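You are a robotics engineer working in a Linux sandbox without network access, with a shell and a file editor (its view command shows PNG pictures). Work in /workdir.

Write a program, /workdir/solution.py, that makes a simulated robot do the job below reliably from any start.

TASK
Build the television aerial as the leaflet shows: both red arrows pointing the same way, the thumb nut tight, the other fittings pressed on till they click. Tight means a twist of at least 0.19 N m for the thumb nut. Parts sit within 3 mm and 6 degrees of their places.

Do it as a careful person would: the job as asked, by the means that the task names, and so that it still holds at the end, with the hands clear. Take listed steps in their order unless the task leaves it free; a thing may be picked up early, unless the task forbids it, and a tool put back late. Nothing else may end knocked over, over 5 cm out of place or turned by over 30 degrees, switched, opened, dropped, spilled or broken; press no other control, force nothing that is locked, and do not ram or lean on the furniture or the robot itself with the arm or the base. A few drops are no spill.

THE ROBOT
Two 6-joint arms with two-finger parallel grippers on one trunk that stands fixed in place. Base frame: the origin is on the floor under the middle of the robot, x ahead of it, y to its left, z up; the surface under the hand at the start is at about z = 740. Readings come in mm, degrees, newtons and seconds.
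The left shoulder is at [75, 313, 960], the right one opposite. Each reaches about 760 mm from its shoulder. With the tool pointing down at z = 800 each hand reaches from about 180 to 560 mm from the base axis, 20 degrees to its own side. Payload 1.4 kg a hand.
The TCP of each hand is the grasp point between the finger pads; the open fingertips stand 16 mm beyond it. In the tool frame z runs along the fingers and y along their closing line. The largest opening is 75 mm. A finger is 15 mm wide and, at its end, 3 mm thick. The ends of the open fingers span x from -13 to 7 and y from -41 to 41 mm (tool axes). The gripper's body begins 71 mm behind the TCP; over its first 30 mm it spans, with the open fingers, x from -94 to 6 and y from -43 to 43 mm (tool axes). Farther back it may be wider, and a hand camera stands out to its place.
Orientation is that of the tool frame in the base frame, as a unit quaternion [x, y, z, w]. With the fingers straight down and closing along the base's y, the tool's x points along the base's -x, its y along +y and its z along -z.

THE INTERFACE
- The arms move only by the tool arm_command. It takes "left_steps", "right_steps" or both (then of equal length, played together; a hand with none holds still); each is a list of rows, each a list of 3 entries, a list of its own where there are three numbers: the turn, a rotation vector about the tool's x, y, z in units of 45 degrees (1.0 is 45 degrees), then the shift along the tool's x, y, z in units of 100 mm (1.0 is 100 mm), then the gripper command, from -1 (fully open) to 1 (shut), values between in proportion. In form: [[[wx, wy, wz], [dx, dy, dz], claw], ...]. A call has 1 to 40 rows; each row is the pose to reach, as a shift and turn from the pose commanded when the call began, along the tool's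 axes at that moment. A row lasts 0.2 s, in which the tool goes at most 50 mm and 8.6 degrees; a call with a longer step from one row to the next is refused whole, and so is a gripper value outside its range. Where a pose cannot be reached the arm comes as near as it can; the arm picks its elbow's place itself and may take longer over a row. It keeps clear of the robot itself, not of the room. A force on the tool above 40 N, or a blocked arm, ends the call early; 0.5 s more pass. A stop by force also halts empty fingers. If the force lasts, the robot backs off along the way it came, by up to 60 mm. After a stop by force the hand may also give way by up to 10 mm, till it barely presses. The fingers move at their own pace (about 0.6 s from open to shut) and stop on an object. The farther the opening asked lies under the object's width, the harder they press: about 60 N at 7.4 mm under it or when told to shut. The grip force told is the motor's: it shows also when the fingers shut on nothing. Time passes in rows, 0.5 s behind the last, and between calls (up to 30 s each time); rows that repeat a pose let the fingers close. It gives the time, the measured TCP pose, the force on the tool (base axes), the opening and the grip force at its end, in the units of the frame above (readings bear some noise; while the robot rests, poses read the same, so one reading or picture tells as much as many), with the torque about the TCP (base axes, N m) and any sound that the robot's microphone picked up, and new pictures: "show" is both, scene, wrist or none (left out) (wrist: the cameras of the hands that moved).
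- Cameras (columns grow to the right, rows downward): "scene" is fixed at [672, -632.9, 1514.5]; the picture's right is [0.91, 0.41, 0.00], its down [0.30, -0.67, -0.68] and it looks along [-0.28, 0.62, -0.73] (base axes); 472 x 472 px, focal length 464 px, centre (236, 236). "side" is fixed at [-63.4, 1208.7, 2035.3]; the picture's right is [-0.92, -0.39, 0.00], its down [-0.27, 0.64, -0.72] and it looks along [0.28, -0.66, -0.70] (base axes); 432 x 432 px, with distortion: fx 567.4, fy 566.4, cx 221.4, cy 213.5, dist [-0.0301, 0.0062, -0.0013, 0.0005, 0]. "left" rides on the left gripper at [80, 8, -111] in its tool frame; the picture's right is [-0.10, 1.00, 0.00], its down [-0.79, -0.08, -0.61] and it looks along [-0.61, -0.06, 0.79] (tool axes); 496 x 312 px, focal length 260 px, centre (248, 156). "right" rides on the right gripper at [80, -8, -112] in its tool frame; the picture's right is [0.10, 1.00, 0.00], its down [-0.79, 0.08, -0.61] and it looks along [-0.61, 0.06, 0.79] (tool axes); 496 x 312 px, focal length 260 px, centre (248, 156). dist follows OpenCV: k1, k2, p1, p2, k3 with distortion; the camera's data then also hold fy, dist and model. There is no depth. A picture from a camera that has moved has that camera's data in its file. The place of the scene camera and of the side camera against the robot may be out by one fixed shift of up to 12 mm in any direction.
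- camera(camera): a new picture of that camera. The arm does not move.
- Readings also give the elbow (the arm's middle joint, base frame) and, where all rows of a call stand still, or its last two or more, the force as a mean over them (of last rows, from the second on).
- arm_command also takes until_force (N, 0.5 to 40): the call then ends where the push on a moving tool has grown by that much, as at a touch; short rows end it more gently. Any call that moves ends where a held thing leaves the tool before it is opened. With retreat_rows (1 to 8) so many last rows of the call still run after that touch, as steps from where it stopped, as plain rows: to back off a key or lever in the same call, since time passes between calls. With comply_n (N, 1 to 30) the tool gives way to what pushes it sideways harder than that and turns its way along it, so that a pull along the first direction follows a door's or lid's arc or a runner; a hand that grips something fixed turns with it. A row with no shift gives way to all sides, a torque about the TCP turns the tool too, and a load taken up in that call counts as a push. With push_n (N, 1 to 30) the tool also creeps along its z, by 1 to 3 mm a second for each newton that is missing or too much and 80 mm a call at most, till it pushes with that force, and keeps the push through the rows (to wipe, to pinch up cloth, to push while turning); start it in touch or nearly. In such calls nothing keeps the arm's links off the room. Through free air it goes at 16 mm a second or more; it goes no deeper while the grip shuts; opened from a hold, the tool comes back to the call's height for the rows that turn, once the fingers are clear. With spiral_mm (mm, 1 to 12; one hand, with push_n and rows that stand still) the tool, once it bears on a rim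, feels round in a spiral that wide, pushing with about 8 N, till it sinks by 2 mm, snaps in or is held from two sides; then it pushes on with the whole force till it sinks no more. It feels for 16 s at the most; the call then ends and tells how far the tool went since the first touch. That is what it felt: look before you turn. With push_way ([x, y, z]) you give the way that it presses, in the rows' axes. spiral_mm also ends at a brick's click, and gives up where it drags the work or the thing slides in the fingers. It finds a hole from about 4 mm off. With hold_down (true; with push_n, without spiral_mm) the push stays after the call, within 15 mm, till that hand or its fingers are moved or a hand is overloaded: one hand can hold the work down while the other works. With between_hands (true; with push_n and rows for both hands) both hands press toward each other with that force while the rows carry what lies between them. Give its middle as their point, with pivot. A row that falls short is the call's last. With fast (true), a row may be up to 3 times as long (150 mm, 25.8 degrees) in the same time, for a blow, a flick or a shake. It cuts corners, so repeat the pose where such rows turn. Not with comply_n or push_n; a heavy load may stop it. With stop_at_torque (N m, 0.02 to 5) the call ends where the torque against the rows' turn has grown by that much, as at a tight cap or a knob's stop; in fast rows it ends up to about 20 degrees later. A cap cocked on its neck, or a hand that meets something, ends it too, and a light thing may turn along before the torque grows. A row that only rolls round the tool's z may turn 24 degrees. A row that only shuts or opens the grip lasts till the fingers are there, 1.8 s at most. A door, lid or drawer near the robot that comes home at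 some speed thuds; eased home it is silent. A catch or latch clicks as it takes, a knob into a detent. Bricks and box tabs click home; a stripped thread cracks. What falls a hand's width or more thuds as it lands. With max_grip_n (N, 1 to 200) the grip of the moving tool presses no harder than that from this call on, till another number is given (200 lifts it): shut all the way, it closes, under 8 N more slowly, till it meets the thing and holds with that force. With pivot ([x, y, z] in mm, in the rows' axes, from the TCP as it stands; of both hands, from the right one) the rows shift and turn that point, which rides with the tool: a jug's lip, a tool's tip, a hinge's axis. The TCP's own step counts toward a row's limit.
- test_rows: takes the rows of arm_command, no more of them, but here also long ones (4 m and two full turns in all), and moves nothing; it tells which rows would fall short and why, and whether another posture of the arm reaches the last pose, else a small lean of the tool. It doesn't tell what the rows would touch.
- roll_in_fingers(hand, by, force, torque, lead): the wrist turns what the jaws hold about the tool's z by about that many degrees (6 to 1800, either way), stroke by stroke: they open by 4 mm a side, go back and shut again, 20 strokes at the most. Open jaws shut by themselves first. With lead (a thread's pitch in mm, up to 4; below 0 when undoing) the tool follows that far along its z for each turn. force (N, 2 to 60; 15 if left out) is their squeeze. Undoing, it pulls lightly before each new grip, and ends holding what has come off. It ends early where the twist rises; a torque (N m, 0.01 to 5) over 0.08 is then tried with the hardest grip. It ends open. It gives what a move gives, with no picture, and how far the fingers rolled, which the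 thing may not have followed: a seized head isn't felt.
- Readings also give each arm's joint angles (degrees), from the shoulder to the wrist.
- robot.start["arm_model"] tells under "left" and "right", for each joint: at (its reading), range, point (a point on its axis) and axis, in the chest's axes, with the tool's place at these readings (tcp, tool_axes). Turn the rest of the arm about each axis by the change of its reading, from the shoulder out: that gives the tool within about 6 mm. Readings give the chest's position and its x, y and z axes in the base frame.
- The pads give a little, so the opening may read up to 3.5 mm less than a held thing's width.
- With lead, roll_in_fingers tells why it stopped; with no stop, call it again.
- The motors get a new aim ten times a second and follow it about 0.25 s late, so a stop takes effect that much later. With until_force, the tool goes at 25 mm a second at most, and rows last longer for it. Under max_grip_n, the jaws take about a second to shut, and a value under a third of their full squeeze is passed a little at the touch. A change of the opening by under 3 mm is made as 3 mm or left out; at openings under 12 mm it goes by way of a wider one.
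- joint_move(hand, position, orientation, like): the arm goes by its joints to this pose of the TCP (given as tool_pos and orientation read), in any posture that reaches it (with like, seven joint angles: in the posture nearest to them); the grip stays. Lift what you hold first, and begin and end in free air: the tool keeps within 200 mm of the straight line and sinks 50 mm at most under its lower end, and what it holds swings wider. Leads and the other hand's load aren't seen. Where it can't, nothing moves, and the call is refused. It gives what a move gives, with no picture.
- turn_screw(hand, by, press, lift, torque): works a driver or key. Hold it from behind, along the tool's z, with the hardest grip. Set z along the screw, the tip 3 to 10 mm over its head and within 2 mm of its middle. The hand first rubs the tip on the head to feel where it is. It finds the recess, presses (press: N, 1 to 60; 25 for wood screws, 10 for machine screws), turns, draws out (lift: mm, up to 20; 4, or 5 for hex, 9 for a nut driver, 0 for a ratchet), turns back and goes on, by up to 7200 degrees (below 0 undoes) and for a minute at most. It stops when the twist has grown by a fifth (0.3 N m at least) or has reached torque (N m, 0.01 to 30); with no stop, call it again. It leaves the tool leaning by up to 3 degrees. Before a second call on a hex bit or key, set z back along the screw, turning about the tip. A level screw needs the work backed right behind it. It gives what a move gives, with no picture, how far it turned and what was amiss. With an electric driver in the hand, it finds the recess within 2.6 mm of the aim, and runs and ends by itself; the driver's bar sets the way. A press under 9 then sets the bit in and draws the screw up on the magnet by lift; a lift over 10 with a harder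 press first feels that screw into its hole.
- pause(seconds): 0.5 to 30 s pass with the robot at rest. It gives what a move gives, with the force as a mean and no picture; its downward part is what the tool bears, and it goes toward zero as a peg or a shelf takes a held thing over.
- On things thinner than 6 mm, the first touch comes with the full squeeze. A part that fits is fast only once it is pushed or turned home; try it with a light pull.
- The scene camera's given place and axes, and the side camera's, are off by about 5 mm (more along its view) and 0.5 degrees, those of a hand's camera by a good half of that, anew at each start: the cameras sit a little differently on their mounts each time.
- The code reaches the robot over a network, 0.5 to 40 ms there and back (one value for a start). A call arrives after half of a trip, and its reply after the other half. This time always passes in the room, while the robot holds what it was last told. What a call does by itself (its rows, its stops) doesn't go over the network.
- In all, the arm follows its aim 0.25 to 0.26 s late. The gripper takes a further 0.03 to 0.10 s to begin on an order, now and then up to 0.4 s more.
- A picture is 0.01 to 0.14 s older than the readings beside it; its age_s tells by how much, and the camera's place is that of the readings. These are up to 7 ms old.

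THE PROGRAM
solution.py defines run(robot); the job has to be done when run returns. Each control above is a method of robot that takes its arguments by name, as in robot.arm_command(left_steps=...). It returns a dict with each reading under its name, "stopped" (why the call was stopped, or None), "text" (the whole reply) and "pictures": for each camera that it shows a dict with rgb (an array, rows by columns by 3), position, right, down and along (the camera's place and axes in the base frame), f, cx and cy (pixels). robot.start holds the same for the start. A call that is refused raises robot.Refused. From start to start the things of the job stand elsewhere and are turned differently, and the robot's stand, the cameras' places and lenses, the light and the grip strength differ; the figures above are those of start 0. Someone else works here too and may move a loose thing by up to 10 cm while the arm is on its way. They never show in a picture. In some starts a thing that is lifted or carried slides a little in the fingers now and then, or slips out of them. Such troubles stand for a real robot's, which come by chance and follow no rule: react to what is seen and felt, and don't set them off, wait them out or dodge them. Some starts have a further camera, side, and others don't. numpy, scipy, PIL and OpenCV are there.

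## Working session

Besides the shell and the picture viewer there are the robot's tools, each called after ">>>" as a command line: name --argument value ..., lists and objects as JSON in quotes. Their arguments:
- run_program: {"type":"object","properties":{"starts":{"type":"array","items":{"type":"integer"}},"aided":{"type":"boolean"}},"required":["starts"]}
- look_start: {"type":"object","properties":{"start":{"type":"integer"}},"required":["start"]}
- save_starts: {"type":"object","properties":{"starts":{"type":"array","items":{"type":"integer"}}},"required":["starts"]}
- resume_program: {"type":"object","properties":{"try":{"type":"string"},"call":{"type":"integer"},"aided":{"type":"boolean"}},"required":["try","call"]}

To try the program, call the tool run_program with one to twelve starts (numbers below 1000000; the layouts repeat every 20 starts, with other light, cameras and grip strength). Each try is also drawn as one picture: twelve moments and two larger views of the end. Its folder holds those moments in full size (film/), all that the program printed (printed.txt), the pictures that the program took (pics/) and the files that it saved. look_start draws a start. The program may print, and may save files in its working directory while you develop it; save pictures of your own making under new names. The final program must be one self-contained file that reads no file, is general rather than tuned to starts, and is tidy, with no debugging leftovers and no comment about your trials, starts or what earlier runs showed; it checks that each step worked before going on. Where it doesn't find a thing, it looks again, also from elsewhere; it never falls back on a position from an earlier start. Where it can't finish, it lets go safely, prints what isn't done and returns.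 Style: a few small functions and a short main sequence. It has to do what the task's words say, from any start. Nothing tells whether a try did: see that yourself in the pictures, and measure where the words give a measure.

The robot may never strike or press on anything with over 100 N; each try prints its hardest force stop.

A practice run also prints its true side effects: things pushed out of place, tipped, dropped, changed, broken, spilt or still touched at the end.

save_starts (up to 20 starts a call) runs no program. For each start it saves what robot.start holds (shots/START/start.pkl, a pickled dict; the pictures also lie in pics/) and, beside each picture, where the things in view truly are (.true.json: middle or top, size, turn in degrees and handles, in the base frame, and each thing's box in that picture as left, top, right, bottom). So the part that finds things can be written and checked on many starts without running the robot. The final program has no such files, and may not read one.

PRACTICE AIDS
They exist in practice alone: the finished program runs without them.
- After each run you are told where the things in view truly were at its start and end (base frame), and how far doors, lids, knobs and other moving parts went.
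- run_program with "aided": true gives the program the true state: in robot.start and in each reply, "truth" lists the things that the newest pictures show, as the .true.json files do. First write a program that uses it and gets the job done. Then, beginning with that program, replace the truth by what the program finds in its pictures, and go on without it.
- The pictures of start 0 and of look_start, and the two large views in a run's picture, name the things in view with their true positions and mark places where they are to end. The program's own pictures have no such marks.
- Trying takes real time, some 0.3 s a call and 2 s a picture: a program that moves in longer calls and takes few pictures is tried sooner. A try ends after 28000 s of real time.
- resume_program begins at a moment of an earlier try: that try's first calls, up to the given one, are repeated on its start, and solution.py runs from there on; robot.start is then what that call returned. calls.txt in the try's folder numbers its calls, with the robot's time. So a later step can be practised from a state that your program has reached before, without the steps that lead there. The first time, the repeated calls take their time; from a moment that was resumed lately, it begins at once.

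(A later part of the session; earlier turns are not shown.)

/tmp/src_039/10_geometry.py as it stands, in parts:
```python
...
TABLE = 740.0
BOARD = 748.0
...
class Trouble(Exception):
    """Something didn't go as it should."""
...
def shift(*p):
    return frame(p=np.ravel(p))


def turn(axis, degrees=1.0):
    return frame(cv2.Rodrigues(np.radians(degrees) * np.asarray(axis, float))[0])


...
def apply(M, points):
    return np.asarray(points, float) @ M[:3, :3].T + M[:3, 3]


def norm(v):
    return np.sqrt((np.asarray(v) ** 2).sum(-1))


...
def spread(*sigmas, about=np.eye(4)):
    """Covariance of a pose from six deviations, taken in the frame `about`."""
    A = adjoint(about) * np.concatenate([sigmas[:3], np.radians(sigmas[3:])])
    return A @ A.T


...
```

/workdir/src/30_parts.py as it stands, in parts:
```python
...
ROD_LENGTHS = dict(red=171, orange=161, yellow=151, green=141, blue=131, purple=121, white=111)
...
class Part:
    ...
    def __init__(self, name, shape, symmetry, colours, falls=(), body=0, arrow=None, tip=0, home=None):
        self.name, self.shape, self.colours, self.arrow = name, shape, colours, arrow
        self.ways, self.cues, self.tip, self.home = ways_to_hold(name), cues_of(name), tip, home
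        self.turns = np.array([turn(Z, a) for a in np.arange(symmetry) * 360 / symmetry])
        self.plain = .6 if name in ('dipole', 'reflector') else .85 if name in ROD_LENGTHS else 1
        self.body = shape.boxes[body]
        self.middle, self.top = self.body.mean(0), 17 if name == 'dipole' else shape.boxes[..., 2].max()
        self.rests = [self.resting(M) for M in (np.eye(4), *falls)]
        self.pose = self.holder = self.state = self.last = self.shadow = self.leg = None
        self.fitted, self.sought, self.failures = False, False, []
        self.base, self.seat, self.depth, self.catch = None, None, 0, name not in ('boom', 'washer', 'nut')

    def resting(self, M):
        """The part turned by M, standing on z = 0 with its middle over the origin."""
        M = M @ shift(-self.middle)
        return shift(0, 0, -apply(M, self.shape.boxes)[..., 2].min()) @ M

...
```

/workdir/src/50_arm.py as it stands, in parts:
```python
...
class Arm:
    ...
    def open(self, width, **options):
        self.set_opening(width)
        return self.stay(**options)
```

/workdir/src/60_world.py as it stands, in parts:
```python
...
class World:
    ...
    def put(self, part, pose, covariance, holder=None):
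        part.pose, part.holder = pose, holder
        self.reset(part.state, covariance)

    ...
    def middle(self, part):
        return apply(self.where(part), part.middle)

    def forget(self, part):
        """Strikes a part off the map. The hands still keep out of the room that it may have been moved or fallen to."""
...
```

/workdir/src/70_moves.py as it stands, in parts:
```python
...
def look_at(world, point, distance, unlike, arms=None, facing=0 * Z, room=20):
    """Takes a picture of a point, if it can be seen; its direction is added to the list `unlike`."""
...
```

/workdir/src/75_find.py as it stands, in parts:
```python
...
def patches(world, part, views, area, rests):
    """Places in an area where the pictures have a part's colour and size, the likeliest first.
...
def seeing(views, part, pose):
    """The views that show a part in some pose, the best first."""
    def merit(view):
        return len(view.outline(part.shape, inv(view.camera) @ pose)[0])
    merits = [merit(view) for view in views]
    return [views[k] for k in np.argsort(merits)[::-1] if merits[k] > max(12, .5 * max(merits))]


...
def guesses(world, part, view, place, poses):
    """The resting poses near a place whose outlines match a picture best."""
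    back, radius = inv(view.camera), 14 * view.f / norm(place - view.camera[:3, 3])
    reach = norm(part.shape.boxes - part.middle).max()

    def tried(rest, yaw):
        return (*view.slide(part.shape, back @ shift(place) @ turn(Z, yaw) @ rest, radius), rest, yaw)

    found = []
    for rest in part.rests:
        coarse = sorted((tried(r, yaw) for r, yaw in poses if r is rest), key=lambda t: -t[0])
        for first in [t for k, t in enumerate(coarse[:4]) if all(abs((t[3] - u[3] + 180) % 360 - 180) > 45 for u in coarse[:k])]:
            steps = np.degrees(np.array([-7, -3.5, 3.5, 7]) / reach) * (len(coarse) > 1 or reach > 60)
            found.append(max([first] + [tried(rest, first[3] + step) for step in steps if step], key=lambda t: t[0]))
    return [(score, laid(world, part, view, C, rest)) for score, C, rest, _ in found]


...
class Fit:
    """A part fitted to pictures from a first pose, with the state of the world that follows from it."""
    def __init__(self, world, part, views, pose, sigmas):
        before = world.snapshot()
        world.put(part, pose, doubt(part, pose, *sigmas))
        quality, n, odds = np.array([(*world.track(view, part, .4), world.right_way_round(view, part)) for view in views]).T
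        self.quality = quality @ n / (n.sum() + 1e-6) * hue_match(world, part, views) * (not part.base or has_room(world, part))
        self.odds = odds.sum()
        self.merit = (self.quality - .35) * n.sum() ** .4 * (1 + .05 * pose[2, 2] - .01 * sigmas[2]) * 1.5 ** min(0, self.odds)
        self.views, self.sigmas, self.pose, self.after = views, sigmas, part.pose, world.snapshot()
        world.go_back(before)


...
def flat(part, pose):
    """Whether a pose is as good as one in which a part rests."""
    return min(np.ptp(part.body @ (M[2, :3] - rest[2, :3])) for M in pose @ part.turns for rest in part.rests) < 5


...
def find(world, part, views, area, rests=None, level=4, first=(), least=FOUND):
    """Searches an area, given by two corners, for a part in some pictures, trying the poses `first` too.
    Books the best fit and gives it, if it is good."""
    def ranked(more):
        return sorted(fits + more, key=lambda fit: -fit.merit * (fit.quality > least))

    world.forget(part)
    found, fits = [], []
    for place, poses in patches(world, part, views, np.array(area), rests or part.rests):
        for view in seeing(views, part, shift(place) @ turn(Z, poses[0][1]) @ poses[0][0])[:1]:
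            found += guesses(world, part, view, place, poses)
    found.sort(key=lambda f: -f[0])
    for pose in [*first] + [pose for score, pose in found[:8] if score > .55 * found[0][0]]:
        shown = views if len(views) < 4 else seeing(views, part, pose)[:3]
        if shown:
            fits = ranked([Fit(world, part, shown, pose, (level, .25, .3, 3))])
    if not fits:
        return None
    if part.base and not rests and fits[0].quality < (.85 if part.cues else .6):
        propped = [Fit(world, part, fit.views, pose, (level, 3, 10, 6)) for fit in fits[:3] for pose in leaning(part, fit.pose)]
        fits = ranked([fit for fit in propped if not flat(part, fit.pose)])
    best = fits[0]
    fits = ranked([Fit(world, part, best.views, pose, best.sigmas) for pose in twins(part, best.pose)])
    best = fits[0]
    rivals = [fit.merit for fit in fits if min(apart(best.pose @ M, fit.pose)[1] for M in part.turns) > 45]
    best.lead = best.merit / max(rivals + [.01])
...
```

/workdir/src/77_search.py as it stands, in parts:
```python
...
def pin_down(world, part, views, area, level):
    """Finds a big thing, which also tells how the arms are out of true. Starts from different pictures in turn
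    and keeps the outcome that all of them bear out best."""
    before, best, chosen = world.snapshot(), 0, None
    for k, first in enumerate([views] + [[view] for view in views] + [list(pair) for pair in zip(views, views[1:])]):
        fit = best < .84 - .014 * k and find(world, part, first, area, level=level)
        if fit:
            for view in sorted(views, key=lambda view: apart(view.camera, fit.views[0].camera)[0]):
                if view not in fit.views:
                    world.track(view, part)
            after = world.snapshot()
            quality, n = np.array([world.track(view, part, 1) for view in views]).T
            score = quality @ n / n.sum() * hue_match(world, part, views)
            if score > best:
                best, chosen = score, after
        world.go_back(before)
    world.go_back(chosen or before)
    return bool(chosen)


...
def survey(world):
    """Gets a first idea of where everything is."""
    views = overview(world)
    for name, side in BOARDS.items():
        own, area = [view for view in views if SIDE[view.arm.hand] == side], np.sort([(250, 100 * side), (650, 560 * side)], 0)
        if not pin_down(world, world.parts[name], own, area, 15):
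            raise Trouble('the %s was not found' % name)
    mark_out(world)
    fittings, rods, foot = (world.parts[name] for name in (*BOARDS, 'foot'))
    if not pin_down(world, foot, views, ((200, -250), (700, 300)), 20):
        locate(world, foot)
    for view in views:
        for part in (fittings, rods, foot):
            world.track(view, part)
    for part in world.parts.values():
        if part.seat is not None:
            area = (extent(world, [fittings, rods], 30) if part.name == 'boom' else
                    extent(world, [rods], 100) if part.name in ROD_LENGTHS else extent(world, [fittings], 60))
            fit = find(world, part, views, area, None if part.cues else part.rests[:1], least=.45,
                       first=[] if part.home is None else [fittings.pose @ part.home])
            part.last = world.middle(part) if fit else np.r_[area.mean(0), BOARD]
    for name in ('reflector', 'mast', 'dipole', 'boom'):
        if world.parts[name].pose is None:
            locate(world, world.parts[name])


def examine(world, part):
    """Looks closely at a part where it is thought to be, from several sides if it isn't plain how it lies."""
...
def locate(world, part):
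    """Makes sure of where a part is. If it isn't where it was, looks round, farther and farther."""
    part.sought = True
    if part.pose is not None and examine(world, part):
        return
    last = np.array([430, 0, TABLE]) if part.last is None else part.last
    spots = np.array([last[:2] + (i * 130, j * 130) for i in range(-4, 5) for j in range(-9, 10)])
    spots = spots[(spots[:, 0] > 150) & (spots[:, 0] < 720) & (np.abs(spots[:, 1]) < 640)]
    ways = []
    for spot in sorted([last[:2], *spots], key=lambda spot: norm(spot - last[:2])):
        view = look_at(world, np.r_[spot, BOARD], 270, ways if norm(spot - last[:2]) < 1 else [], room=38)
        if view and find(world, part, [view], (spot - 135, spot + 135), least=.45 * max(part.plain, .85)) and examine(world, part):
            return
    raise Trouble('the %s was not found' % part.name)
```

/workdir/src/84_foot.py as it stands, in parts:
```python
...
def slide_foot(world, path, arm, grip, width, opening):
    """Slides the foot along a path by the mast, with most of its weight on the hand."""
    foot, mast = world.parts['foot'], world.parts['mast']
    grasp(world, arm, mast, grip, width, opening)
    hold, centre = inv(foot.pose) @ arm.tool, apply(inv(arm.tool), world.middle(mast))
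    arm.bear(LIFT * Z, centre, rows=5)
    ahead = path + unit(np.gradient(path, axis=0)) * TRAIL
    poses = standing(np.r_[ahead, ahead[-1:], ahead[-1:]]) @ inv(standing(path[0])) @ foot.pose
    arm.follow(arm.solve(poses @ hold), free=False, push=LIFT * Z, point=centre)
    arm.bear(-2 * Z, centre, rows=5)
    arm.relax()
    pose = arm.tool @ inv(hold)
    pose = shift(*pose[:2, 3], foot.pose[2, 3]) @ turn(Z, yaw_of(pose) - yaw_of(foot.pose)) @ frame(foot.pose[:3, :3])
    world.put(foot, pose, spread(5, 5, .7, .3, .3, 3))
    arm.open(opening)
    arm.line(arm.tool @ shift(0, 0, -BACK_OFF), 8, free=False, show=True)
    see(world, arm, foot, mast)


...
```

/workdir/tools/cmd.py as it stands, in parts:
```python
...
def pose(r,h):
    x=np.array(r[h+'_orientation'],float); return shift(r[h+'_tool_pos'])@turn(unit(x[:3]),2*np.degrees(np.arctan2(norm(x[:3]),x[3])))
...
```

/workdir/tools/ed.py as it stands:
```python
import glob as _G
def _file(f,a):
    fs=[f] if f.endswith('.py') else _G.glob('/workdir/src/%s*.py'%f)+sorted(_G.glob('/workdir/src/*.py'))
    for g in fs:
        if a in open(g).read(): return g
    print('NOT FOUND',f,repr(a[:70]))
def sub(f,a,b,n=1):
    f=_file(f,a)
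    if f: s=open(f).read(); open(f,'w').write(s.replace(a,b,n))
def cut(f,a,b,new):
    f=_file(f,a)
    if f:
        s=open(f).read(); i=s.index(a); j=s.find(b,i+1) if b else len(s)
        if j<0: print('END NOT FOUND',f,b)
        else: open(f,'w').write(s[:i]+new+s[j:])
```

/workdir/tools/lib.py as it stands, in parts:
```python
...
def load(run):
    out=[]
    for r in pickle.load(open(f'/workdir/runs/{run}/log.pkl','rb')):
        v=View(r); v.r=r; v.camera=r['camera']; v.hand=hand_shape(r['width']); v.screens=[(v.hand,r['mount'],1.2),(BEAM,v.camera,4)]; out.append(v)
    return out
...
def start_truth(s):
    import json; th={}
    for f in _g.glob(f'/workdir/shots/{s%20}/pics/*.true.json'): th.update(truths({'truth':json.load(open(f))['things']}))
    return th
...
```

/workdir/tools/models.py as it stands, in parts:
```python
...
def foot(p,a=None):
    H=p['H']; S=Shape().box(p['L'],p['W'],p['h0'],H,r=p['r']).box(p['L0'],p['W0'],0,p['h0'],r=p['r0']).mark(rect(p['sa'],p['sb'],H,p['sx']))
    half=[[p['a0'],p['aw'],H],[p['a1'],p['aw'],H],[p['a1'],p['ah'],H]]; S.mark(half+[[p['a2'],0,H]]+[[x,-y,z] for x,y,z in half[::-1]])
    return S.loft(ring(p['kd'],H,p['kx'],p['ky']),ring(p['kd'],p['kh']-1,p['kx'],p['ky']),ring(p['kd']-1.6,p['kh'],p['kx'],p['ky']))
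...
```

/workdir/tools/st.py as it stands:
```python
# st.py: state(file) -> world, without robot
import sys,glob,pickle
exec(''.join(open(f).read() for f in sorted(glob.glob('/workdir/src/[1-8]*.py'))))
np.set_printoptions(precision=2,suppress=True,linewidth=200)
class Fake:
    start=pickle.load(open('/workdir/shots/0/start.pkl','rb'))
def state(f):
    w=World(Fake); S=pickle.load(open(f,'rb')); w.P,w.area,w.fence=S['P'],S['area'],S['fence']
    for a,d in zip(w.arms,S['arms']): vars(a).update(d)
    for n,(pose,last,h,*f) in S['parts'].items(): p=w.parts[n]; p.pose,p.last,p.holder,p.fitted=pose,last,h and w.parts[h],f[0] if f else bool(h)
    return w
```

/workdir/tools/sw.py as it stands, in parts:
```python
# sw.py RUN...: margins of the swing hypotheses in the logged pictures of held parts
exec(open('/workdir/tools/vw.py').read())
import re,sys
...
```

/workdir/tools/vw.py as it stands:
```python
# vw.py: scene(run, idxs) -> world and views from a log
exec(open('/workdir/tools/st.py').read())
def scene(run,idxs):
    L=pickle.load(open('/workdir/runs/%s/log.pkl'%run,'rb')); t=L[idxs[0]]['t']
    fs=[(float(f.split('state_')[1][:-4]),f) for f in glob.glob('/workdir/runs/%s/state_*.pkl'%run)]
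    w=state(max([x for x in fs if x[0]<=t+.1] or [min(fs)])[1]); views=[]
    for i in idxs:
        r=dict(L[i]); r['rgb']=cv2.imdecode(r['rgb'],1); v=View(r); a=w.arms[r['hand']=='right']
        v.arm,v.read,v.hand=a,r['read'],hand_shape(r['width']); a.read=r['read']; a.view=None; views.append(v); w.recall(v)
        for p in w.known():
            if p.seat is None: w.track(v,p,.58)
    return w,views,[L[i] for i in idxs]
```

View /workdir/v/a.png

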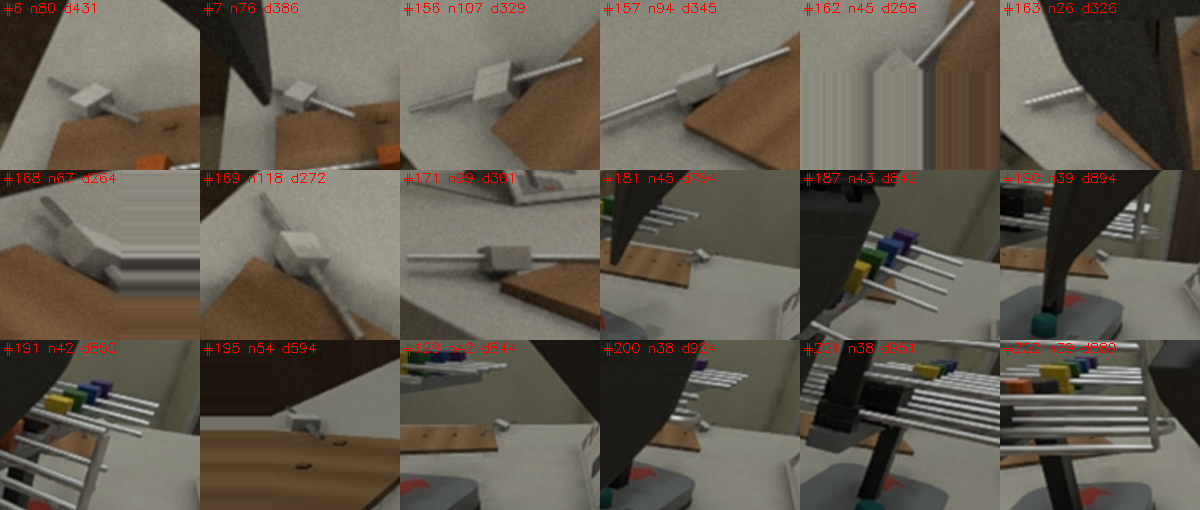

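```bash
cd /workdir && cat > /tmp/t.py <<'E'
exec(open('/workdir/tools/vw.py').read())
run='044_start26'; L=pickle.load(open('/workdir/runs/%s/log.pkl'%run,'rb')); T=L[299]['after']['white']; print(T[:3])
for idx in ([156],[157],[169],[171],[168,169],[156,157]):
    w,views,R=scene(run,idx); p=w.parts['white']; w.forget(p); spot=T[:2,3]; area=np.array((spot-135,spot+135)); mid=apply(T,p.middle)
    f=Fit(w,p,views,T,(4,3,10,6)); 
    P=list(patches(w,p,views,area,p.rests)); o=[]
    for place,poses in P:
        g=[x for v in seeing(views,p,shift(place)@turn(Z,poses[0][1])@poses[0][0])[:1] for x in guesses(w,p,v,place,poses)]
        o.append('%d:%.2f'%(norm(place-mid),max([x[0] for x in g]+[0])))
    r=find(w,p,views,area,least=.2)
    print(idx,'true q%.2f m%.2f'%(f.quality,f.merit),*o,'| found',r and 'q%.2f m%.2f d%d %s'%(r.quality,r.merit,norm(w.middle(p)-mid),p.pose[2,:3]))
E
python /tmp/t.py; python - <<'E'
exec(open('/workdir/tools/lib.py').read())
import glob
for s in range(20):
    th=start_truth(s); print(s,[(n[:3],round(t['tilt']),round(t['centre'][2])) for n,t in th.items() if t['tilt']>2 and n in ROD_LENGTHS],end='; ')
E
```

```text
[[ -0.32  -0.53  -0.79 542.85]
 [  0.21  -0.85   0.49 497.6 ]
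 [ -0.93  -0.01   0.38 743.  ]]
[156] true q0.55 m1.02 12:0.32 55:0.25 110:0.43 120:0.17 | found q0.63 m1.12 d2 [ 0.93 -0.03 -0.36]
[157] true q0.62 m1.27 12:0.35 15:0.27 46:0.22 102:0.29 102:0.24 | found q0.73 m1.66 d2 [0.82 0.06 0.57]
[169] true q0.54 m0.99 9:0.28 19:0.23 41:0.23 55:0.25 51:0.16 70:0.17 71:0.24 152:0.37 | found q0.37 m0.07 d181 [ 0.37 -0.    0.93]
[171] true q0.61 m1.29 9:0.35 165:0.32 166:0.37 48:0.29 71:0.30 118:0.27 116:0.27 82:0.30 | found q0.66 m1.36 d1 [-0.95  0.05  0.31]
[168, 169] true q0.57 m1.44 12:0.29 55:0.25 46:0.23 125:0.23 152:0.37 76:0.19 | found q0.38 m0.14 d182 [-1.  0.  0.]
[156, 157] true q0.57 m1.44 12:0.32 55:0.25 111:0.24 106:0.17 | found q0.60 m1.57 d1 [-0.93 -0.01  0.36]
0 [('gre', 90, 755), ('whi', 73, 751)]; 1 [('red', 90, 755), ('whi', 90, 748)]; 2 [('gre', 90, 755), ('whi', 90, 755)]; 3 [('yel', 90, 755)]; 4 [('red', 90, 755), ('yel', 90, 755), ('gre', 90, 755), ('whi', 90, 747)]; 5 [('blu', 90, 747), ('whi', 90, 755)]; 6 [('whi', 69, 751)]; 7 [('yel', 90, 755), ('blu', 125, 753), ('whi', 90, 747)]; 8 [('whi', 68, 751)]; 9 [('ora', 117, 752), ('blu', 90, 755), ('pur', 90, 755)]; 10 [('whi', 92, 748)]; 11 [('whi', 90, 747)]; 12 [('whi', 90, 755)]; 13 [('whi', 111, 752)]; 14 [('whi', 90, 755)]; 15 [('ora', 112, 751), ('gre', 90, 755), ('blu', 90, 755), ('whi', 90, 755)]; 16 [('whi', 90, 748)]; 17 [('ora', 90, 755), ('yel', 90, 755), ('blu', 110, 751)]; 18 []; 19 [('blu', 90, 755), ('pur', 90, 755)]; 
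```

```bash
cd /workdir && python - <<'E'
exec(open('/workdir/tools/ed.py').read())
cut('77','''    last = np.array([430, 0, TABLE]) if part.last is None else part.last
''','XXXXX' and None,'''    last = np.array([430, 0]) if part.last is None else part.last[:2]
    spots = [(spot, []) for spot in last + 130 * np.array(list(itertools.product(range(-4, 5), repeat=2)))
             if 140 < spot[0] < 720 and abs(spot[1]) < 640]
    for _ in range(30):
        spot, ways = min(spots, key=lambda spot: norm(spot[0] - last) + 125 * len(spot[1]))
        view = look_at(world, np.r_[spot, BOARD], 270, ways, room=38)
        if view is None:
            ways += [Z] * 9
        elif find(world, part, [view], (spot - 190, spot + 190), least=.47 * max(part.plain, .85)) and examine(world, part):
            return
    raise Trouble('the %s was not found' % part.name)
''')
sub('77','''If it isn't where it was, looks round, farther and farther."""''','''If it isn't where it was, looks round from all sides, farther and farther."""''')
sub('77','''    for view in views:
        for part in (fittings, rods, foot):''','''    foot.last = world.middle(foot)
    for view in views:
        for part in (fittings, rods, foot):''')
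sub('84','''    world.put(foot, pose, spread(5, 5, .7, .3, .3, 3))
''','''    world.put(foot, pose, spread(5, 5, .7, .3, .3, 3))
    foot.last = world.middle(foot)
''')
sub('75','''        self.odds = odds.sum()
''','''        self.quality *= 1 if part.last is None else np.interp(norm((world.middle(part) - part.last)[:2]), (150, 350), (1, .8))
        self.odds = odds.sum()
''')
sub('75','''    for rest in part.rests:
        coarse''','''    for rest in part.rests + part.leans:
        coarse''')
sub('75','''    found, fits = [], []
    for place, poses in patches(world, part, views, np.array(area), rests or part.rests):
        for view in seeing(views, part, shift(place) @ turn(Z, poses[0][1]) @ poses[0][0])[:1]:
            found += guesses(world, part, view, place, poses)
    found.sort(key=lambda f: -f[0])
    for pose in [*first] + [pose for score, pose in found[:8] if score > .55 * found[0][0]]:
        shown = views if len(views) < 4 else seeing(views, part, pose)[:3]
        if shown:
            fits = ranked([Fit(world, part, shown, pose, (level, .25, .3, 3))])
''','''    found, fits = [], []
    for place, poses in patches(world, part, views, np.array(area), rests or part.rests + part.leans):
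        for view in seeing(views, part, shift(place) @ turn(Z, poses[0][1]) @ poses[0][0])[:1]:
            here = sorted(guesses(world, part, view, place, poses), key=lambda guess: -guess[0])
            found += [(score * .95 ** k, pose) for k, (score, pose) in enumerate(here)]
    found.sort(key=lambda guess: -guess[0])
    for pose in [*first] + [pose for score, pose in found[:12] if score > .5 * found[0][0]]:
        shown = views if len(views) < 4 else seeing(views, part, pose)[:3]
        if shown:
            fits = ranked([Fit(world, part, shown, pose, (level, .25, .3, 3) if flat(part, pose) else (level, 3, 10, 6))])
''')
sub('30','''        self.rests = [self.resting(M) for M in (np.eye(4), *falls)]
''','''        self.rests = [self.resting(M) for M in (np.eye(4), *falls)]
        self.leans = [self.resting(turn(Y, angle)) for angle in (68, 112) if name in ROD_LENGTHS]
''')
E
cat > /tmp/t.py <<'E'
exec(open('/workdir/tools/vw.py').read())
import time
run='044_start26'; L=pickle.load(open('/workdir/runs/%s/log.pkl'%run,'rb')); T=L[299]['after']['white']
for idx in ([156],[157],[169],[171],[168,169],[156,157],[158],[159],[164],[165]):
    w,views,R=scene(run,idx); p=w.parts['white']; w.forget(p); spot=np.array([378,430]); area=np.array((spot-190,spot+190)); mid=apply(T,p.middle); t=time.time()
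    r=find(w,p,views,area,least=.2)
    print(idx,'| found',r and 'q%.2f m%.2f d%d %s'%(r.quality,r.merit,norm(w.middle(p)-mid),p.pose[2,:3]),'%.1fs'%(time.time()-t))
E
python /tmp/t.py
```

```text
[156] | found q0.59 m0.98 d1 [ 0.93 -0.02 -0.36] 1.5s
[157] | found q0.65 m1.26 d5 [-0.84 -0.05  0.54] 1.6s
[169] | found q0.52 m0.94 d1 [-0.93 -0.03  0.37] 1.1s
[171] | found q0.62 m1.46 d3 [-0.93  0.01  0.36] 1.5s
[168, 169] | found q0.54 m1.20 d2 [-0.93 -0.02  0.37] 2.1s
[156, 157] | found q0.56 m1.43 d0 [-0.93 -0.01  0.37] 2.1s
[158] | found None 2.1s
[159] | found None 2.9s
[164] | found None 1.5s
[165] | found None 1.6s
```

```bash
cd /workdir && time ./par tools/sv2.py 044_start26 044_start27 044_start33 044_start35 037_start20 039_start30 2>&1 | cut -c1-170; ./mk dbg r1
```

```text
044_start26 29s 0.79 0.85 0.72 (0.8) (1.4)
044_start33 26s 0.83 0.86 0.77 (0.8) (0.3)
037_start20 30s 0.84 0.92 0.79 (0.6) (0.8)
044_start27 30s 0.79 0.82 0.72 (1.7) (0.8) blue:d10,t66/125 white:d16,t93/90
(end)044_start35 31s 0.80 0.80 0.76 (2.6) (0.1) boom:d98,t170/0 nut:d4,t12/0
039_start30 28s 0.83 0.87 0.76 (1.5) (1.6)
real	1m33.608s
user	3m0.706s
sys	0m1.144s
```

```bash
cd /workdir && python - <<'E'
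exec(open('/workdir/tools/ed.py').read())
sub('77','''    for k, first in enumerate([views] + [[view] for view in views] + [list(pair) for pair in zip(views, views[1:])]):
        fit = best < .84 - .014 * k and find(world, part, first, area, level=level)
''','''    for first in [views] + [[view] for view in views] + [list(pair) for pair in zip(views, views[1:])]:
        fit = find(world, part, first, area, level=level)
''')
E
./mk dbg r1; ./par tools/sv2.py 044_start35 044_start37 2>&1 | cut -c1-170
```

```text
044_start35 66s 0.80 0.85 0.76 (1.3) (0.3)
044_start37 63s 0.76 0.85 0.71 (2.4) (0.9) orange:d9,t97/90 blue:d9,t70/110
```

>>> run_program --starts '[36,38,39,30,31,24,29,43]' --aided true

```text
start 36: the program ran to its end; ended at 1265 s after 606 calls; force stops 0; side effects: none; picture: runs/045_start36/film.png
truly, at the start (base frame, mm): aerial foot middle [503.0, 110.0, 759.0], turned 68.0 degrees; aerial boom middle [308.0, 110.0, 749.0], turned -86.0 degrees; thick washer middle [426.0, -217.0, 750.0], turned -159.0 degrees; aerial mast middle [380.0, -148.0, 815.0], turned -90.0 degrees; gain knob middle [296.0, -215.0, 756.0], turned -123.0 degrees; thumb nut middle [360.0, -235.0, 755.0], turned -55.0 degrees; reflector grid middle [555.0, -228.0, 797.0], turned 0.0 degrees; loop dipole middle [475.0, -228.0, 760.0], turned 0.0 degrees; dipole lid middle [372.0, -292.0, 754.0], turned -92.0 degrees; director rod middle [390.0, 439.0, 760.0], turned -2.0 degrees; director rod middle [516.0, 436.0, 760.0], turned -2.0 degrees; director rod middle [348.0, 440.0, 760.0], turned -2.0 degrees; director rod middle [474.0, 437.0, 760.0], turned -2.0 degrees; director rod middle [306.0, 442.0, 760.0], turned -2.0 degrees; director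 rod middle [432.0, 438.0, 760.0], turned -2.0 degrees; director rod middle [596.0, 457.0, 748.0], turned 42.0 degrees
truly, at the end (base frame, mm): aerial foot middle [443.0, 34.0, 759.0], turned 68.0 degrees; aerial boom middle [444.0, 37.0, 868.0], turned 68.0 degrees; thick washer middle [443.0, 33.0, 873.0], turned -126.0 degrees; aerial mast middle [443.0, 34.0, 815.0], turned -111.0 degrees; gain knob middle [434.0, -29.0, 776.0], turned -172.0 degrees; thumb nut middle [443.0, 34.0, 882.0], turned -43.0 degrees; reflector grid middle [377.0, -131.0, 919.0], turned 68.0 degrees; loop dipole middle [396.0, -85.0, 882.0], turned -112.0 degrees; dipole lid middle [396.0, -85.0, 897.0], turned -112.0 degrees; director rod middle [413.0, -42.0, 882.0], turned -111.0 degrees; director rod middle [426.0, -9.0, 882.0], turned -111.0 degrees; director rod middle [460.0, 77.0, 882.0], turned 68.0 degrees; director rod middle [473.0, 109.0, 882.0], turned -112.0 degrees; director rod middle [486.0, 142.0, 882.0], turned -111.0 degrees; director rod middle [499.0, 174.0, 882.0], turned -112.0 degrees; director rod middle [512.0, 207.0, 882.0], turned 68.0 degrees
Trying again: the yellow has slipped
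rss 289 MB cpu 205 s wall 1065 s

start 38: the program ran to its end; ended at 1151 s after 547 calls; force stops 0; side effects: none; picture: runs/045_start38/film.png
truly, at the start (base frame, mm): aerial foot middle [380.0, -18.0, 759.0], turned -36.0 degrees; aerial boom middle [213.0, 18.0, 749.0], turned -94.0 degrees; thick washer middle [235.0, -388.0, 750.0], turned 91.0 degrees; aerial mast middle [285.0, -250.0, 815.0], turned -92.0 degrees; gain knob middle [423.0, -256.0, 756.0], turned -92.0 degrees; thumb nut middle [222.0, -337.0, 755.0], turned 88.0 degrees; reflector grid middle [457.0, -336.0, 797.0], turned -2.0 degrees; loop dipole middle [377.0, -333.0, 760.0], turned -2.0 degrees; dipole lid middle [316.0, -368.0, 754.0], turned 140.0 degrees; director rod middle [276.0, 349.0, 760.0], turned -3.0 degrees; director rod middle [402.0, 342.0, 760.0], turned -3.0 degrees; director rod middle [234.0, 352.0, 760.0], turned -3.0 degrees; director rod middle [360.0, 344.0, 760.0], turned -3.0 degrees; director rod middle [192.0, 354.0, 760.0], turned -3.0 degrees; director rod middle [318.0, 347.0, 760.0], turned -3.0 degrees; director rod middle [444.0, 339.0, 760.0], turned -3.0 degrees
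truly, at the end (base frame, mm): aerial foot middle [361.0, 3.0, 759.0], turned 59.0 degrees; aerial boom middle [363.0, 6.0, 868.0], turned 59.0 degrees; thick washer middle [361.0, 3.0, 872.0], turned 46.0 degrees; aerial mast middle [361.0, 3.0, 815.0], turned 59.0 degrees; gain knob middle [342.0, -57.0, 776.0], turned -18.0 degrees; thumb nut middle [361.0, 3.0, 882.0], turned 54.0 degrees; reflector grid middle [270.0, -149.0, 919.0], turned 59.0 degrees; loop dipole middle [296.0, -106.0, 882.0], turned 59.0 degrees; dipole lid middle [296.0, -106.0, 897.0], turned -121.0 degrees; director rod middle [319.0, -67.0, 882.0], turned -120.0 degrees; director rod middle [338.0, -36.0, 882.0], turned -120.0 degrees; director rod middle [385.0, 43.0, 882.0], turned -121.0 degrees; director rod middle [402.0, 73.0, 882.0], turned -121.0 degrees; director rod middle [420.0, 104.0, 882.0], turned 60.0 degrees; director rod middle [438.0, 134.0, 882.0], turned -121.0 degrees; director rod middle [456.0, 164.0, 882.0], turned -121.0 degrees
rss 356 MB cpu 183 s wall 1020 s

start 39: the program ran to its end; ended at 1492 s after 695 calls; force stops 1, the hardest at 40 N; side effects: none; picture: runs/045_start39/film.png
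truly, at the start (base frame, mm): aerial foot middle [377.0, 52.0, 759.0], turned 4.0 degrees; aerial boom middle [203.0, -40.0, 749.0], turned -85.0 degrees; thick washer middle [229.0, -344.0, 750.0], turned -172.0 degrees; aerial mast middle [280.0, -298.0, 815.0], turned -90.0 degrees; gain knob middle [186.0, -267.0, 753.0], turned 148.0 degrees; thumb nut middle [274.0, -373.0, 755.0], turned 77.0 degrees; reflector grid middle [455.0, -378.0, 797.0], turned 0.0 degrees; loop dipole middle [375.0, -378.0, 760.0], turned 0.0 degrees; dipole lid middle [323.0, -377.0, 754.0], turned -178.0 degrees; director rod middle [294.0, 281.0, 760.0], turned -5.0 degrees; director rod middle [419.0, 269.0, 760.0], turned -5.0 degrees; director rod middle [252.0, 285.0, 760.0], turned -5.0 degrees; director rod middle [377.0, 273.0, 760.0], turned -5.0 degrees; director rod middle [195.0, 316.0, 755.0], turned 179.0 degrees; director rod middle [337.0, 253.0, 755.0], turned 167.0 degrees; director rod middle [461.0, 265.0, 760.0], turned -5.0 degrees
truly, at the end (base frame, mm): aerial foot middle [346.0, 29.0, 759.0], turned 52.0 degrees; aerial boom middle [348.0, 32.0, 868.0], turned 52.0 degrees; thick washer middle [346.0, 30.0, 873.0], turned -31.0 degrees; aerial mast middle [346.0, 29.0, 815.0], turned 52.0 degrees; gain knob middle [320.0, -29.0, 776.0], turned 104.0 degrees; thumb nut middle [346.0, 29.0, 882.0], turned -125.0 degrees; reflector grid middle [237.0, -111.0, 919.0], turned 52.0 degrees; loop dipole middle [267.0, -71.0, 882.0], turned -128.0 degrees; dipole lid middle [267.0, -71.0, 897.0], turned -128.0 degrees; director rod middle [295.0, -35.0, 882.0], turned 52.0 degrees; director rod middle [318.0, -7.0, 882.0], turned -129.0 degrees; director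 rod middle [374.0, 66.0, 882.0], turned 52.0 degrees; director rod middle [396.0, 94.0, 882.0], turned 52.0 degrees; director rod middle [417.0, 121.0, 882.0], turned 52.0 degrees; director rod middle [439.0, 149.0, 882.0], turned 53.0 degrees; director rod middle [460.0, 176.0, 882.0], turned 54.0 degrees
Trying again: the knob isn't where it was
Trying again: the knob isn't where it was
Trying again: the knob isn't where it was
Trying again: the knob isn't where it was
Trying again: the knob isn't where it was
Trying again: the fingers have missed the boom
rss 298 MB cpu 304 s wall 1302 s

start 30: the program ran to its end; ended at 1529 s after 720 calls; force stops 0; side effects: none; picture: runs/045_start30/film.png
truly, at the start (base frame, mm): aerial foot middle [360.0, -71.0, 759.0], turned 80.0 degrees; aerial boom middle [216.0, 18.0, 749.0], turned -82.0 degrees; thick washer middle [307.0, -312.0, 750.0], turned 25.0 degrees; aerial mast middle [280.0, -248.0, 815.0], turned -90.0 degrees; gain knob middle [219.0, -321.0, 756.0], turned -83.0 degrees; thumb nut middle [221.0, -268.0, 755.0], turned 36.0 degrees; reflector grid middle [455.0, -328.0, 797.0], turned 0.0 degrees; loop dipole middle [375.0, -328.0, 760.0], turned 0.0 degrees; dipole lid middle [316.0, -369.0, 754.0], turned -67.0 degrees; director rod middle [285.0, 332.0, 760.0], turned -2.0 degrees; director rod middle [411.0, 326.0, 760.0], turned -2.0 degrees; director rod middle [243.0, 333.0, 760.0], turned -2.0 degrees; director rod middle [369.0, 328.0, 760.0], turned -2.0 degrees; director rod middle [201.0, 335.0, 760.0], turned -2.0 degrees; director rod middle [327.0, 330.0, 760.0], turned -2.0 degrees; director rod middle [491.0, 377.0, 748.0], turned -20.0 degrees
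truly, at the end (base frame, mm): aerial foot middle [377.0, 18.0, 759.0], turned 126.0 degrees; aerial boom middle [376.0, 20.0, 868.0], turned 126.0 degrees; thick washer middle [377.0, 18.0, 873.0], turned 1.0 degrees; aerial mast middle [377.0, 18.0, 815.0], turned -53.0 degrees; gain knob middle [426.0, -23.0, 776.0], turned -175.0 degrees; thumb nut middle [377.0, 18.0, 882.0], turned -138.0 degrees; reflector grid middle [483.0, -125.0, 919.0], turned 126.0 degrees; loop dipole middle [453.0, -85.0, 882.0], turned 127.0 degrees; dipole lid middle [453.0, -85.0, 897.0], turned 127.0 degrees; director rod middle [426.0, -48.0, 882.0], turned 127.0 degrees; director rod middle [405.0, -19.0, 882.0], turned 127.0 degrees; director rod middle [350.0, 55.0, 882.0], turned 127.0 degrees; director rod middle [329.0, 83.0, 882.0], turned -54.0 degrees; director rod middle [309.0, 111.0, 882.0], turned 127.0 degrees; director rod middle [288.0, 139.0, 882.0], turned -54.0 degrees; director rod middle [267.0, 167.0, 882.0], turned 127.0 degrees
rss 291 MB cpu 211 s wall 1237 s

start 31: the program ran to its end; ended at 1257 s after 626 calls; force stops 0; side effects: none; picture: runs/045_start31/film.png
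truly, at the start (base frame, mm): aerial foot middle [476.0, 138.0, 759.0], turned -88.0 degrees; aerial boom middle [339.0, 58.0, 749.0], turned -86.0 degrees; thick washer middle [378.0, -241.0, 750.0], turned 108.0 degrees; aerial mast middle [380.0, -198.0, 815.0], turned -90.0 degrees; gain knob middle [358.0, -370.0, 756.0], turned -152.0 degrees; thumb nut middle [339.0, -324.0, 755.0], turned -76.0 degrees; reflector grid middle [555.0, -278.0, 797.0], turned 0.0 degrees; loop dipole middle [475.0, -278.0, 760.0], turned 0.0 degrees; dipole lid middle [390.0, -318.0, 754.0], turned 0.0 degrees; director rod middle [388.0, 382.0, 760.0], turned 6.0 degrees; director rod middle [514.0, 395.0, 760.0], turned 6.0 degrees; director rod middle [346.0, 377.0, 760.0], turned 6.0 degrees; director rod middle [472.0, 390.0, 760.0], turned 6.0 degrees; director rod middle [305.0, 373.0, 760.0], turned 6.0 degrees; director rod middle [430.0, 386.0, 760.0], turned 6.0 degrees; director rod middle [651.0, 437.0, 747.0], turned -45.0 degrees
truly, at the end (base frame, mm): aerial foot middle [464.0, 37.0, 759.0], turned 78.0 degrees; aerial boom middle [464.0, 40.0, 868.0], turned 77.0 degrees; thick washer middle [464.0, 38.0, 873.0], turned 40.0 degrees; aerial mast middle [464.0, 37.0, 815.0], turned 78.0 degrees; gain knob middle [465.0, -27.0, 776.0], turned 135.0 degrees; thumb nut middle [464.0, 37.0, 882.0], turned -16.0 degrees; reflector grid middle [425.0, -137.0, 919.0], turned 78.0 degrees; loop dipole middle [436.0, -88.0, 882.0], turned -103.0 degrees; dipole lid middle [436.0, -88.0, 897.0], turned 77.0 degrees; director rod middle [446.0, -43.0, 882.0], turned -103.0 degrees; director rod middle [454.0, -8.0, 882.0], turned 77.0 degrees; director rod middle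 [474.0, 82.0, 882.0], turned -102.0 degrees; director rod middle [481.0, 116.0, 882.0], turned 77.0 degrees; director rod middle [489.0, 150.0, 882.0], turned 78.0 degrees; director rod middle [496.0, 184.0, 882.0], turned 78.0 degrees; director rod middle [504.0, 219.0, 882.0], turned 77.0 degrees
rss 262 MB cpu 180 s wall 1065 s

start 24: the program ran to its end; ended at 1253 s after 561 calls; force stops 0; side effects: none; picture: runs/045_start24/film.png
truly, at the start (base frame, mm): aerial foot middle [387.0, 46.0, 759.0], turned -133.0 degrees; aerial boom middle [222.0, 107.0, 749.0], turned -89.0 degrees; thick washer middle [220.0, -178.0, 750.0], turned 90.0 degrees; aerial mast middle [280.0, -148.0, 815.0], turned -90.0 degrees; gain knob middle [208.0, -356.0, 748.0], turned -52.0 degrees; thumb nut middle [220.0, -238.0, 755.0], turned 90.0 degrees; reflector grid middle [455.0, -228.0, 797.0], turned 0.0 degrees; loop dipole middle [375.0, -228.0, 760.0], turned 0.0 degrees; dipole lid middle [322.0, -190.0, 754.0], turned 177.0 degrees; director rod middle [306.0, 474.0, 755.0], turned 6.0 degrees; director rod middle [426.0, 413.0, 760.0], turned -2.0 degrees; director rod middle [263.0, 461.0, 755.0], turned 173.0 degrees; director rod middle [374.0, 401.0, 755.0], turned -6.0 degrees; director rod middle [216.0, 422.0, 760.0], turned -2.0 degrees; director rod middle [342.0, 417.0, 760.0], turned -2.0 degrees; director rod middle [500.0, 420.0, 747.0], turned 14.0 degrees
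truly, at the end (base frame, mm): aerial foot middle [365.0, 90.0, 759.0], turned 66.0 degrees; aerial boom middle [366.0, 93.0, 868.0], turned 66.0 degrees; thick washer middle [365.0, 90.0, 873.0], turned 52.0 degrees; aerial mast middle [365.0, 90.0, 815.0], turned 66.0 degrees; gain knob middle [354.0, 27.0, 776.0], turned -50.0 degrees; thumb nut middle [365.0, 90.0, 882.0], turned 120.0 degrees; reflector grid middle [293.0, -73.0, 919.0], turned 66.0 degrees; loop dipole middle [313.0, -27.0, 882.0], turned -115.0 degrees; dipole lid middle [313.0, -27.0, 897.0], turned -115.0 degrees; director rod middle [332.0, 15.0, 882.0], turned 66.0 degrees; director rod middle [346.0, 48.0, 882.0], turned -114.0 degrees; director rod middle [384.0, 132.0, 882.0], turned 66.0 degrees; director rod middle [398.0, 164.0, 882.0], turned -114.0 degrees; director rod middle [412.0, 196.0, 882.0], turned -115.0 degrees; director rod middle [427.0, 228.0, 882.0], turned -114.0 degrees; director rod middle [441.0, 260.0, 882.0], turned -114.0 degrees
Trying again: the blue isn't where it was
rss 297 MB cpu 230 s wall 1104 s

start 29: the program ran to its end; ended at 1259 s after 582 calls; force stops 0; side effects: none; picture: runs/045_start29/film.png
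truly, at the start (base frame, mm): aerial foot middle [390.0, 62.0, 759.0], turned 48.0 degrees; aerial boom middle [223.0, 26.0, 749.0], turned -94.0 degrees; thick washer middle [315.0, -284.0, 750.0], turned 101.0 degrees; aerial mast middle [288.0, -243.0, 815.0], turned -89.0 degrees; gain knob middle [197.0, -447.0, 748.0], turned 7.0 degrees; thumb nut middle [255.0, -306.0, 755.0], turned 127.0 degrees; reflector grid middle [464.0, -321.0, 797.0], turned 1.0 degrees; loop dipole middle [384.0, -322.0, 760.0], turned 1.0 degrees; dipole lid middle [306.0, -386.0, 754.0], turned 107.0 degrees; director rod middle [297.0, 341.0, 760.0], turned -3.0 degrees; director rod middle [491.0, 325.0, 752.0], turned -4.0 degrees; director rod middle [255.0, 343.0, 760.0], turned -3.0 degrees; director rod middle [381.0, 336.0, 760.0], turned -3.0 degrees; director rod middle [206.0, 383.0, 755.0], turned 44.0 degrees; director rod middle [425.0, 353.0, 755.0], turned 169.0 degrees; director rod middle [464.0, 332.0, 760.0], turned -3.0 degrees
truly, at the end (base frame, mm): aerial foot middle [356.0, -17.0, 759.0], turned 54.0 degrees; aerial boom middle [357.0, -15.0, 868.0], turned 54.0 degrees; thick washer middle [356.0, -18.0, 873.0], turned -41.0 degrees; aerial mast middle [356.0, -17.0, 815.0], turned -126.0 degrees; gain knob middle [332.0, -76.0, 776.0], turned 17.0 degrees; thumb nut middle [356.0, -17.0, 882.0], turned 166.0 degrees; reflector grid middle [250.0, -161.0, 919.0], turned 54.0 degrees; loop dipole middle [279.0, -121.0, 882.0], turned -127.0 degrees; dipole lid middle [279.0, -121.0, 897.0], turned -127.0 degrees; director rod middle [307.0, -84.0, 882.0], turned -126.0 degrees; director rod middle [328.0, -55.0, 882.0], turned 54.0 degrees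; director rod middle [382.0, 20.0, 882.0], turned -126.0 degrees; director rod middle [403.0, 48.0, 882.0], turned -126.0 degrees; director rod middle [424.0, 76.0, 882.0], turned -127.0 degrees; director rod middle [445.0, 104.0, 882.0], turned 54.0 degrees; director rod middle [465.0, 132.0, 882.0], turned -126.0 degrees
rss 327 MB cpu 207 s wall 1076 s

start 43: the program ran to its end; ended at 1243 s after 598 calls; force stops 0; side effects: none; picture: runs/045_start43/film.png
truly, at the start (base frame, mm): aerial foot middle [379.0, -1.0, 759.0], turned 125.0 degrees; aerial boom middle [214.0, -3.0, 749.0], turned -93.0 degrees; thick washer middle [220.0, -278.0, 750.0], turned 90.0 degrees; aerial mast middle [280.0, -248.0, 815.0], turned -90.0 degrees; gain knob middle [324.0, -226.0, 756.0], turned 103.0 degrees; thumb nut middle [220.0, -338.0, 755.0], turned 90.0 degrees; reflector grid middle [455.0, -328.0, 797.0], turned 0.0 degrees; loop dipole middle [375.0, -328.0, 760.0], turned 0.0 degrees; dipole lid middle [314.0, -319.0, 754.0], turned 106.0 degrees; director rod middle [297.0, 343.0, 760.0], turned -6.0 degrees; director rod middle [422.0, 330.0, 760.0], turned -6.0 degrees; director rod middle [257.0, 300.0, 755.0], turned 170.0 degrees; director rod middle [380.0, 334.0, 760.0], turned -6.0 degrees; director rod middle [213.0, 352.0, 760.0], turned -6.0 degrees; director rod middle [338.0, 338.0, 760.0], turned -6.0 degrees; director rod middle [464.0, 325.0, 760.0], turned -6.0 degrees
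truly, at the end (base frame, mm): aerial foot middle [345.0, 16.0, 759.0], turned 114.0 degrees; aerial boom middle [344.0, 18.0, 868.0], turned 114.0 degrees; thick washer middle [345.0, 16.0, 873.0], turned 40.0 degrees; aerial mast middle [345.0, 16.0, 815.0], turned 114.0 degrees; gain knob middle [384.0, -35.0, 776.0], turned 84.0 degrees; thumb nut middle [345.0, 16.0, 882.0], turned -63.0 degrees; reflector grid middle [418.0, -147.0, 919.0], turned -66.0 degrees; loop dipole middle [397.0, -101.0, 882.0], turned 114.0 degrees; dipole lid middle [397.0, -101.0, 897.0], turned -66.0 degrees; director rod middle [379.0, -59.0, 882.0], turned 115.0 degrees; director rod middle [364.0, -26.0, 882.0], turned 114.0 degrees; director rod middle [327.0, 58.0, 882.0], turned 114.0 degrees; director rod middle [313.0, 90.0, 882.0], turned 115.0 degrees; director rod middle [298.0, 122.0, 882.0], turned -66.0 degrees; director rod middle [284.0, 154.0, 882.0], turned -66.0 degrees; director rod middle [270.0, 186.0, 882.0], turned -66.0 degrees
rss 349 MB cpu 184 s wall 1067 s
```

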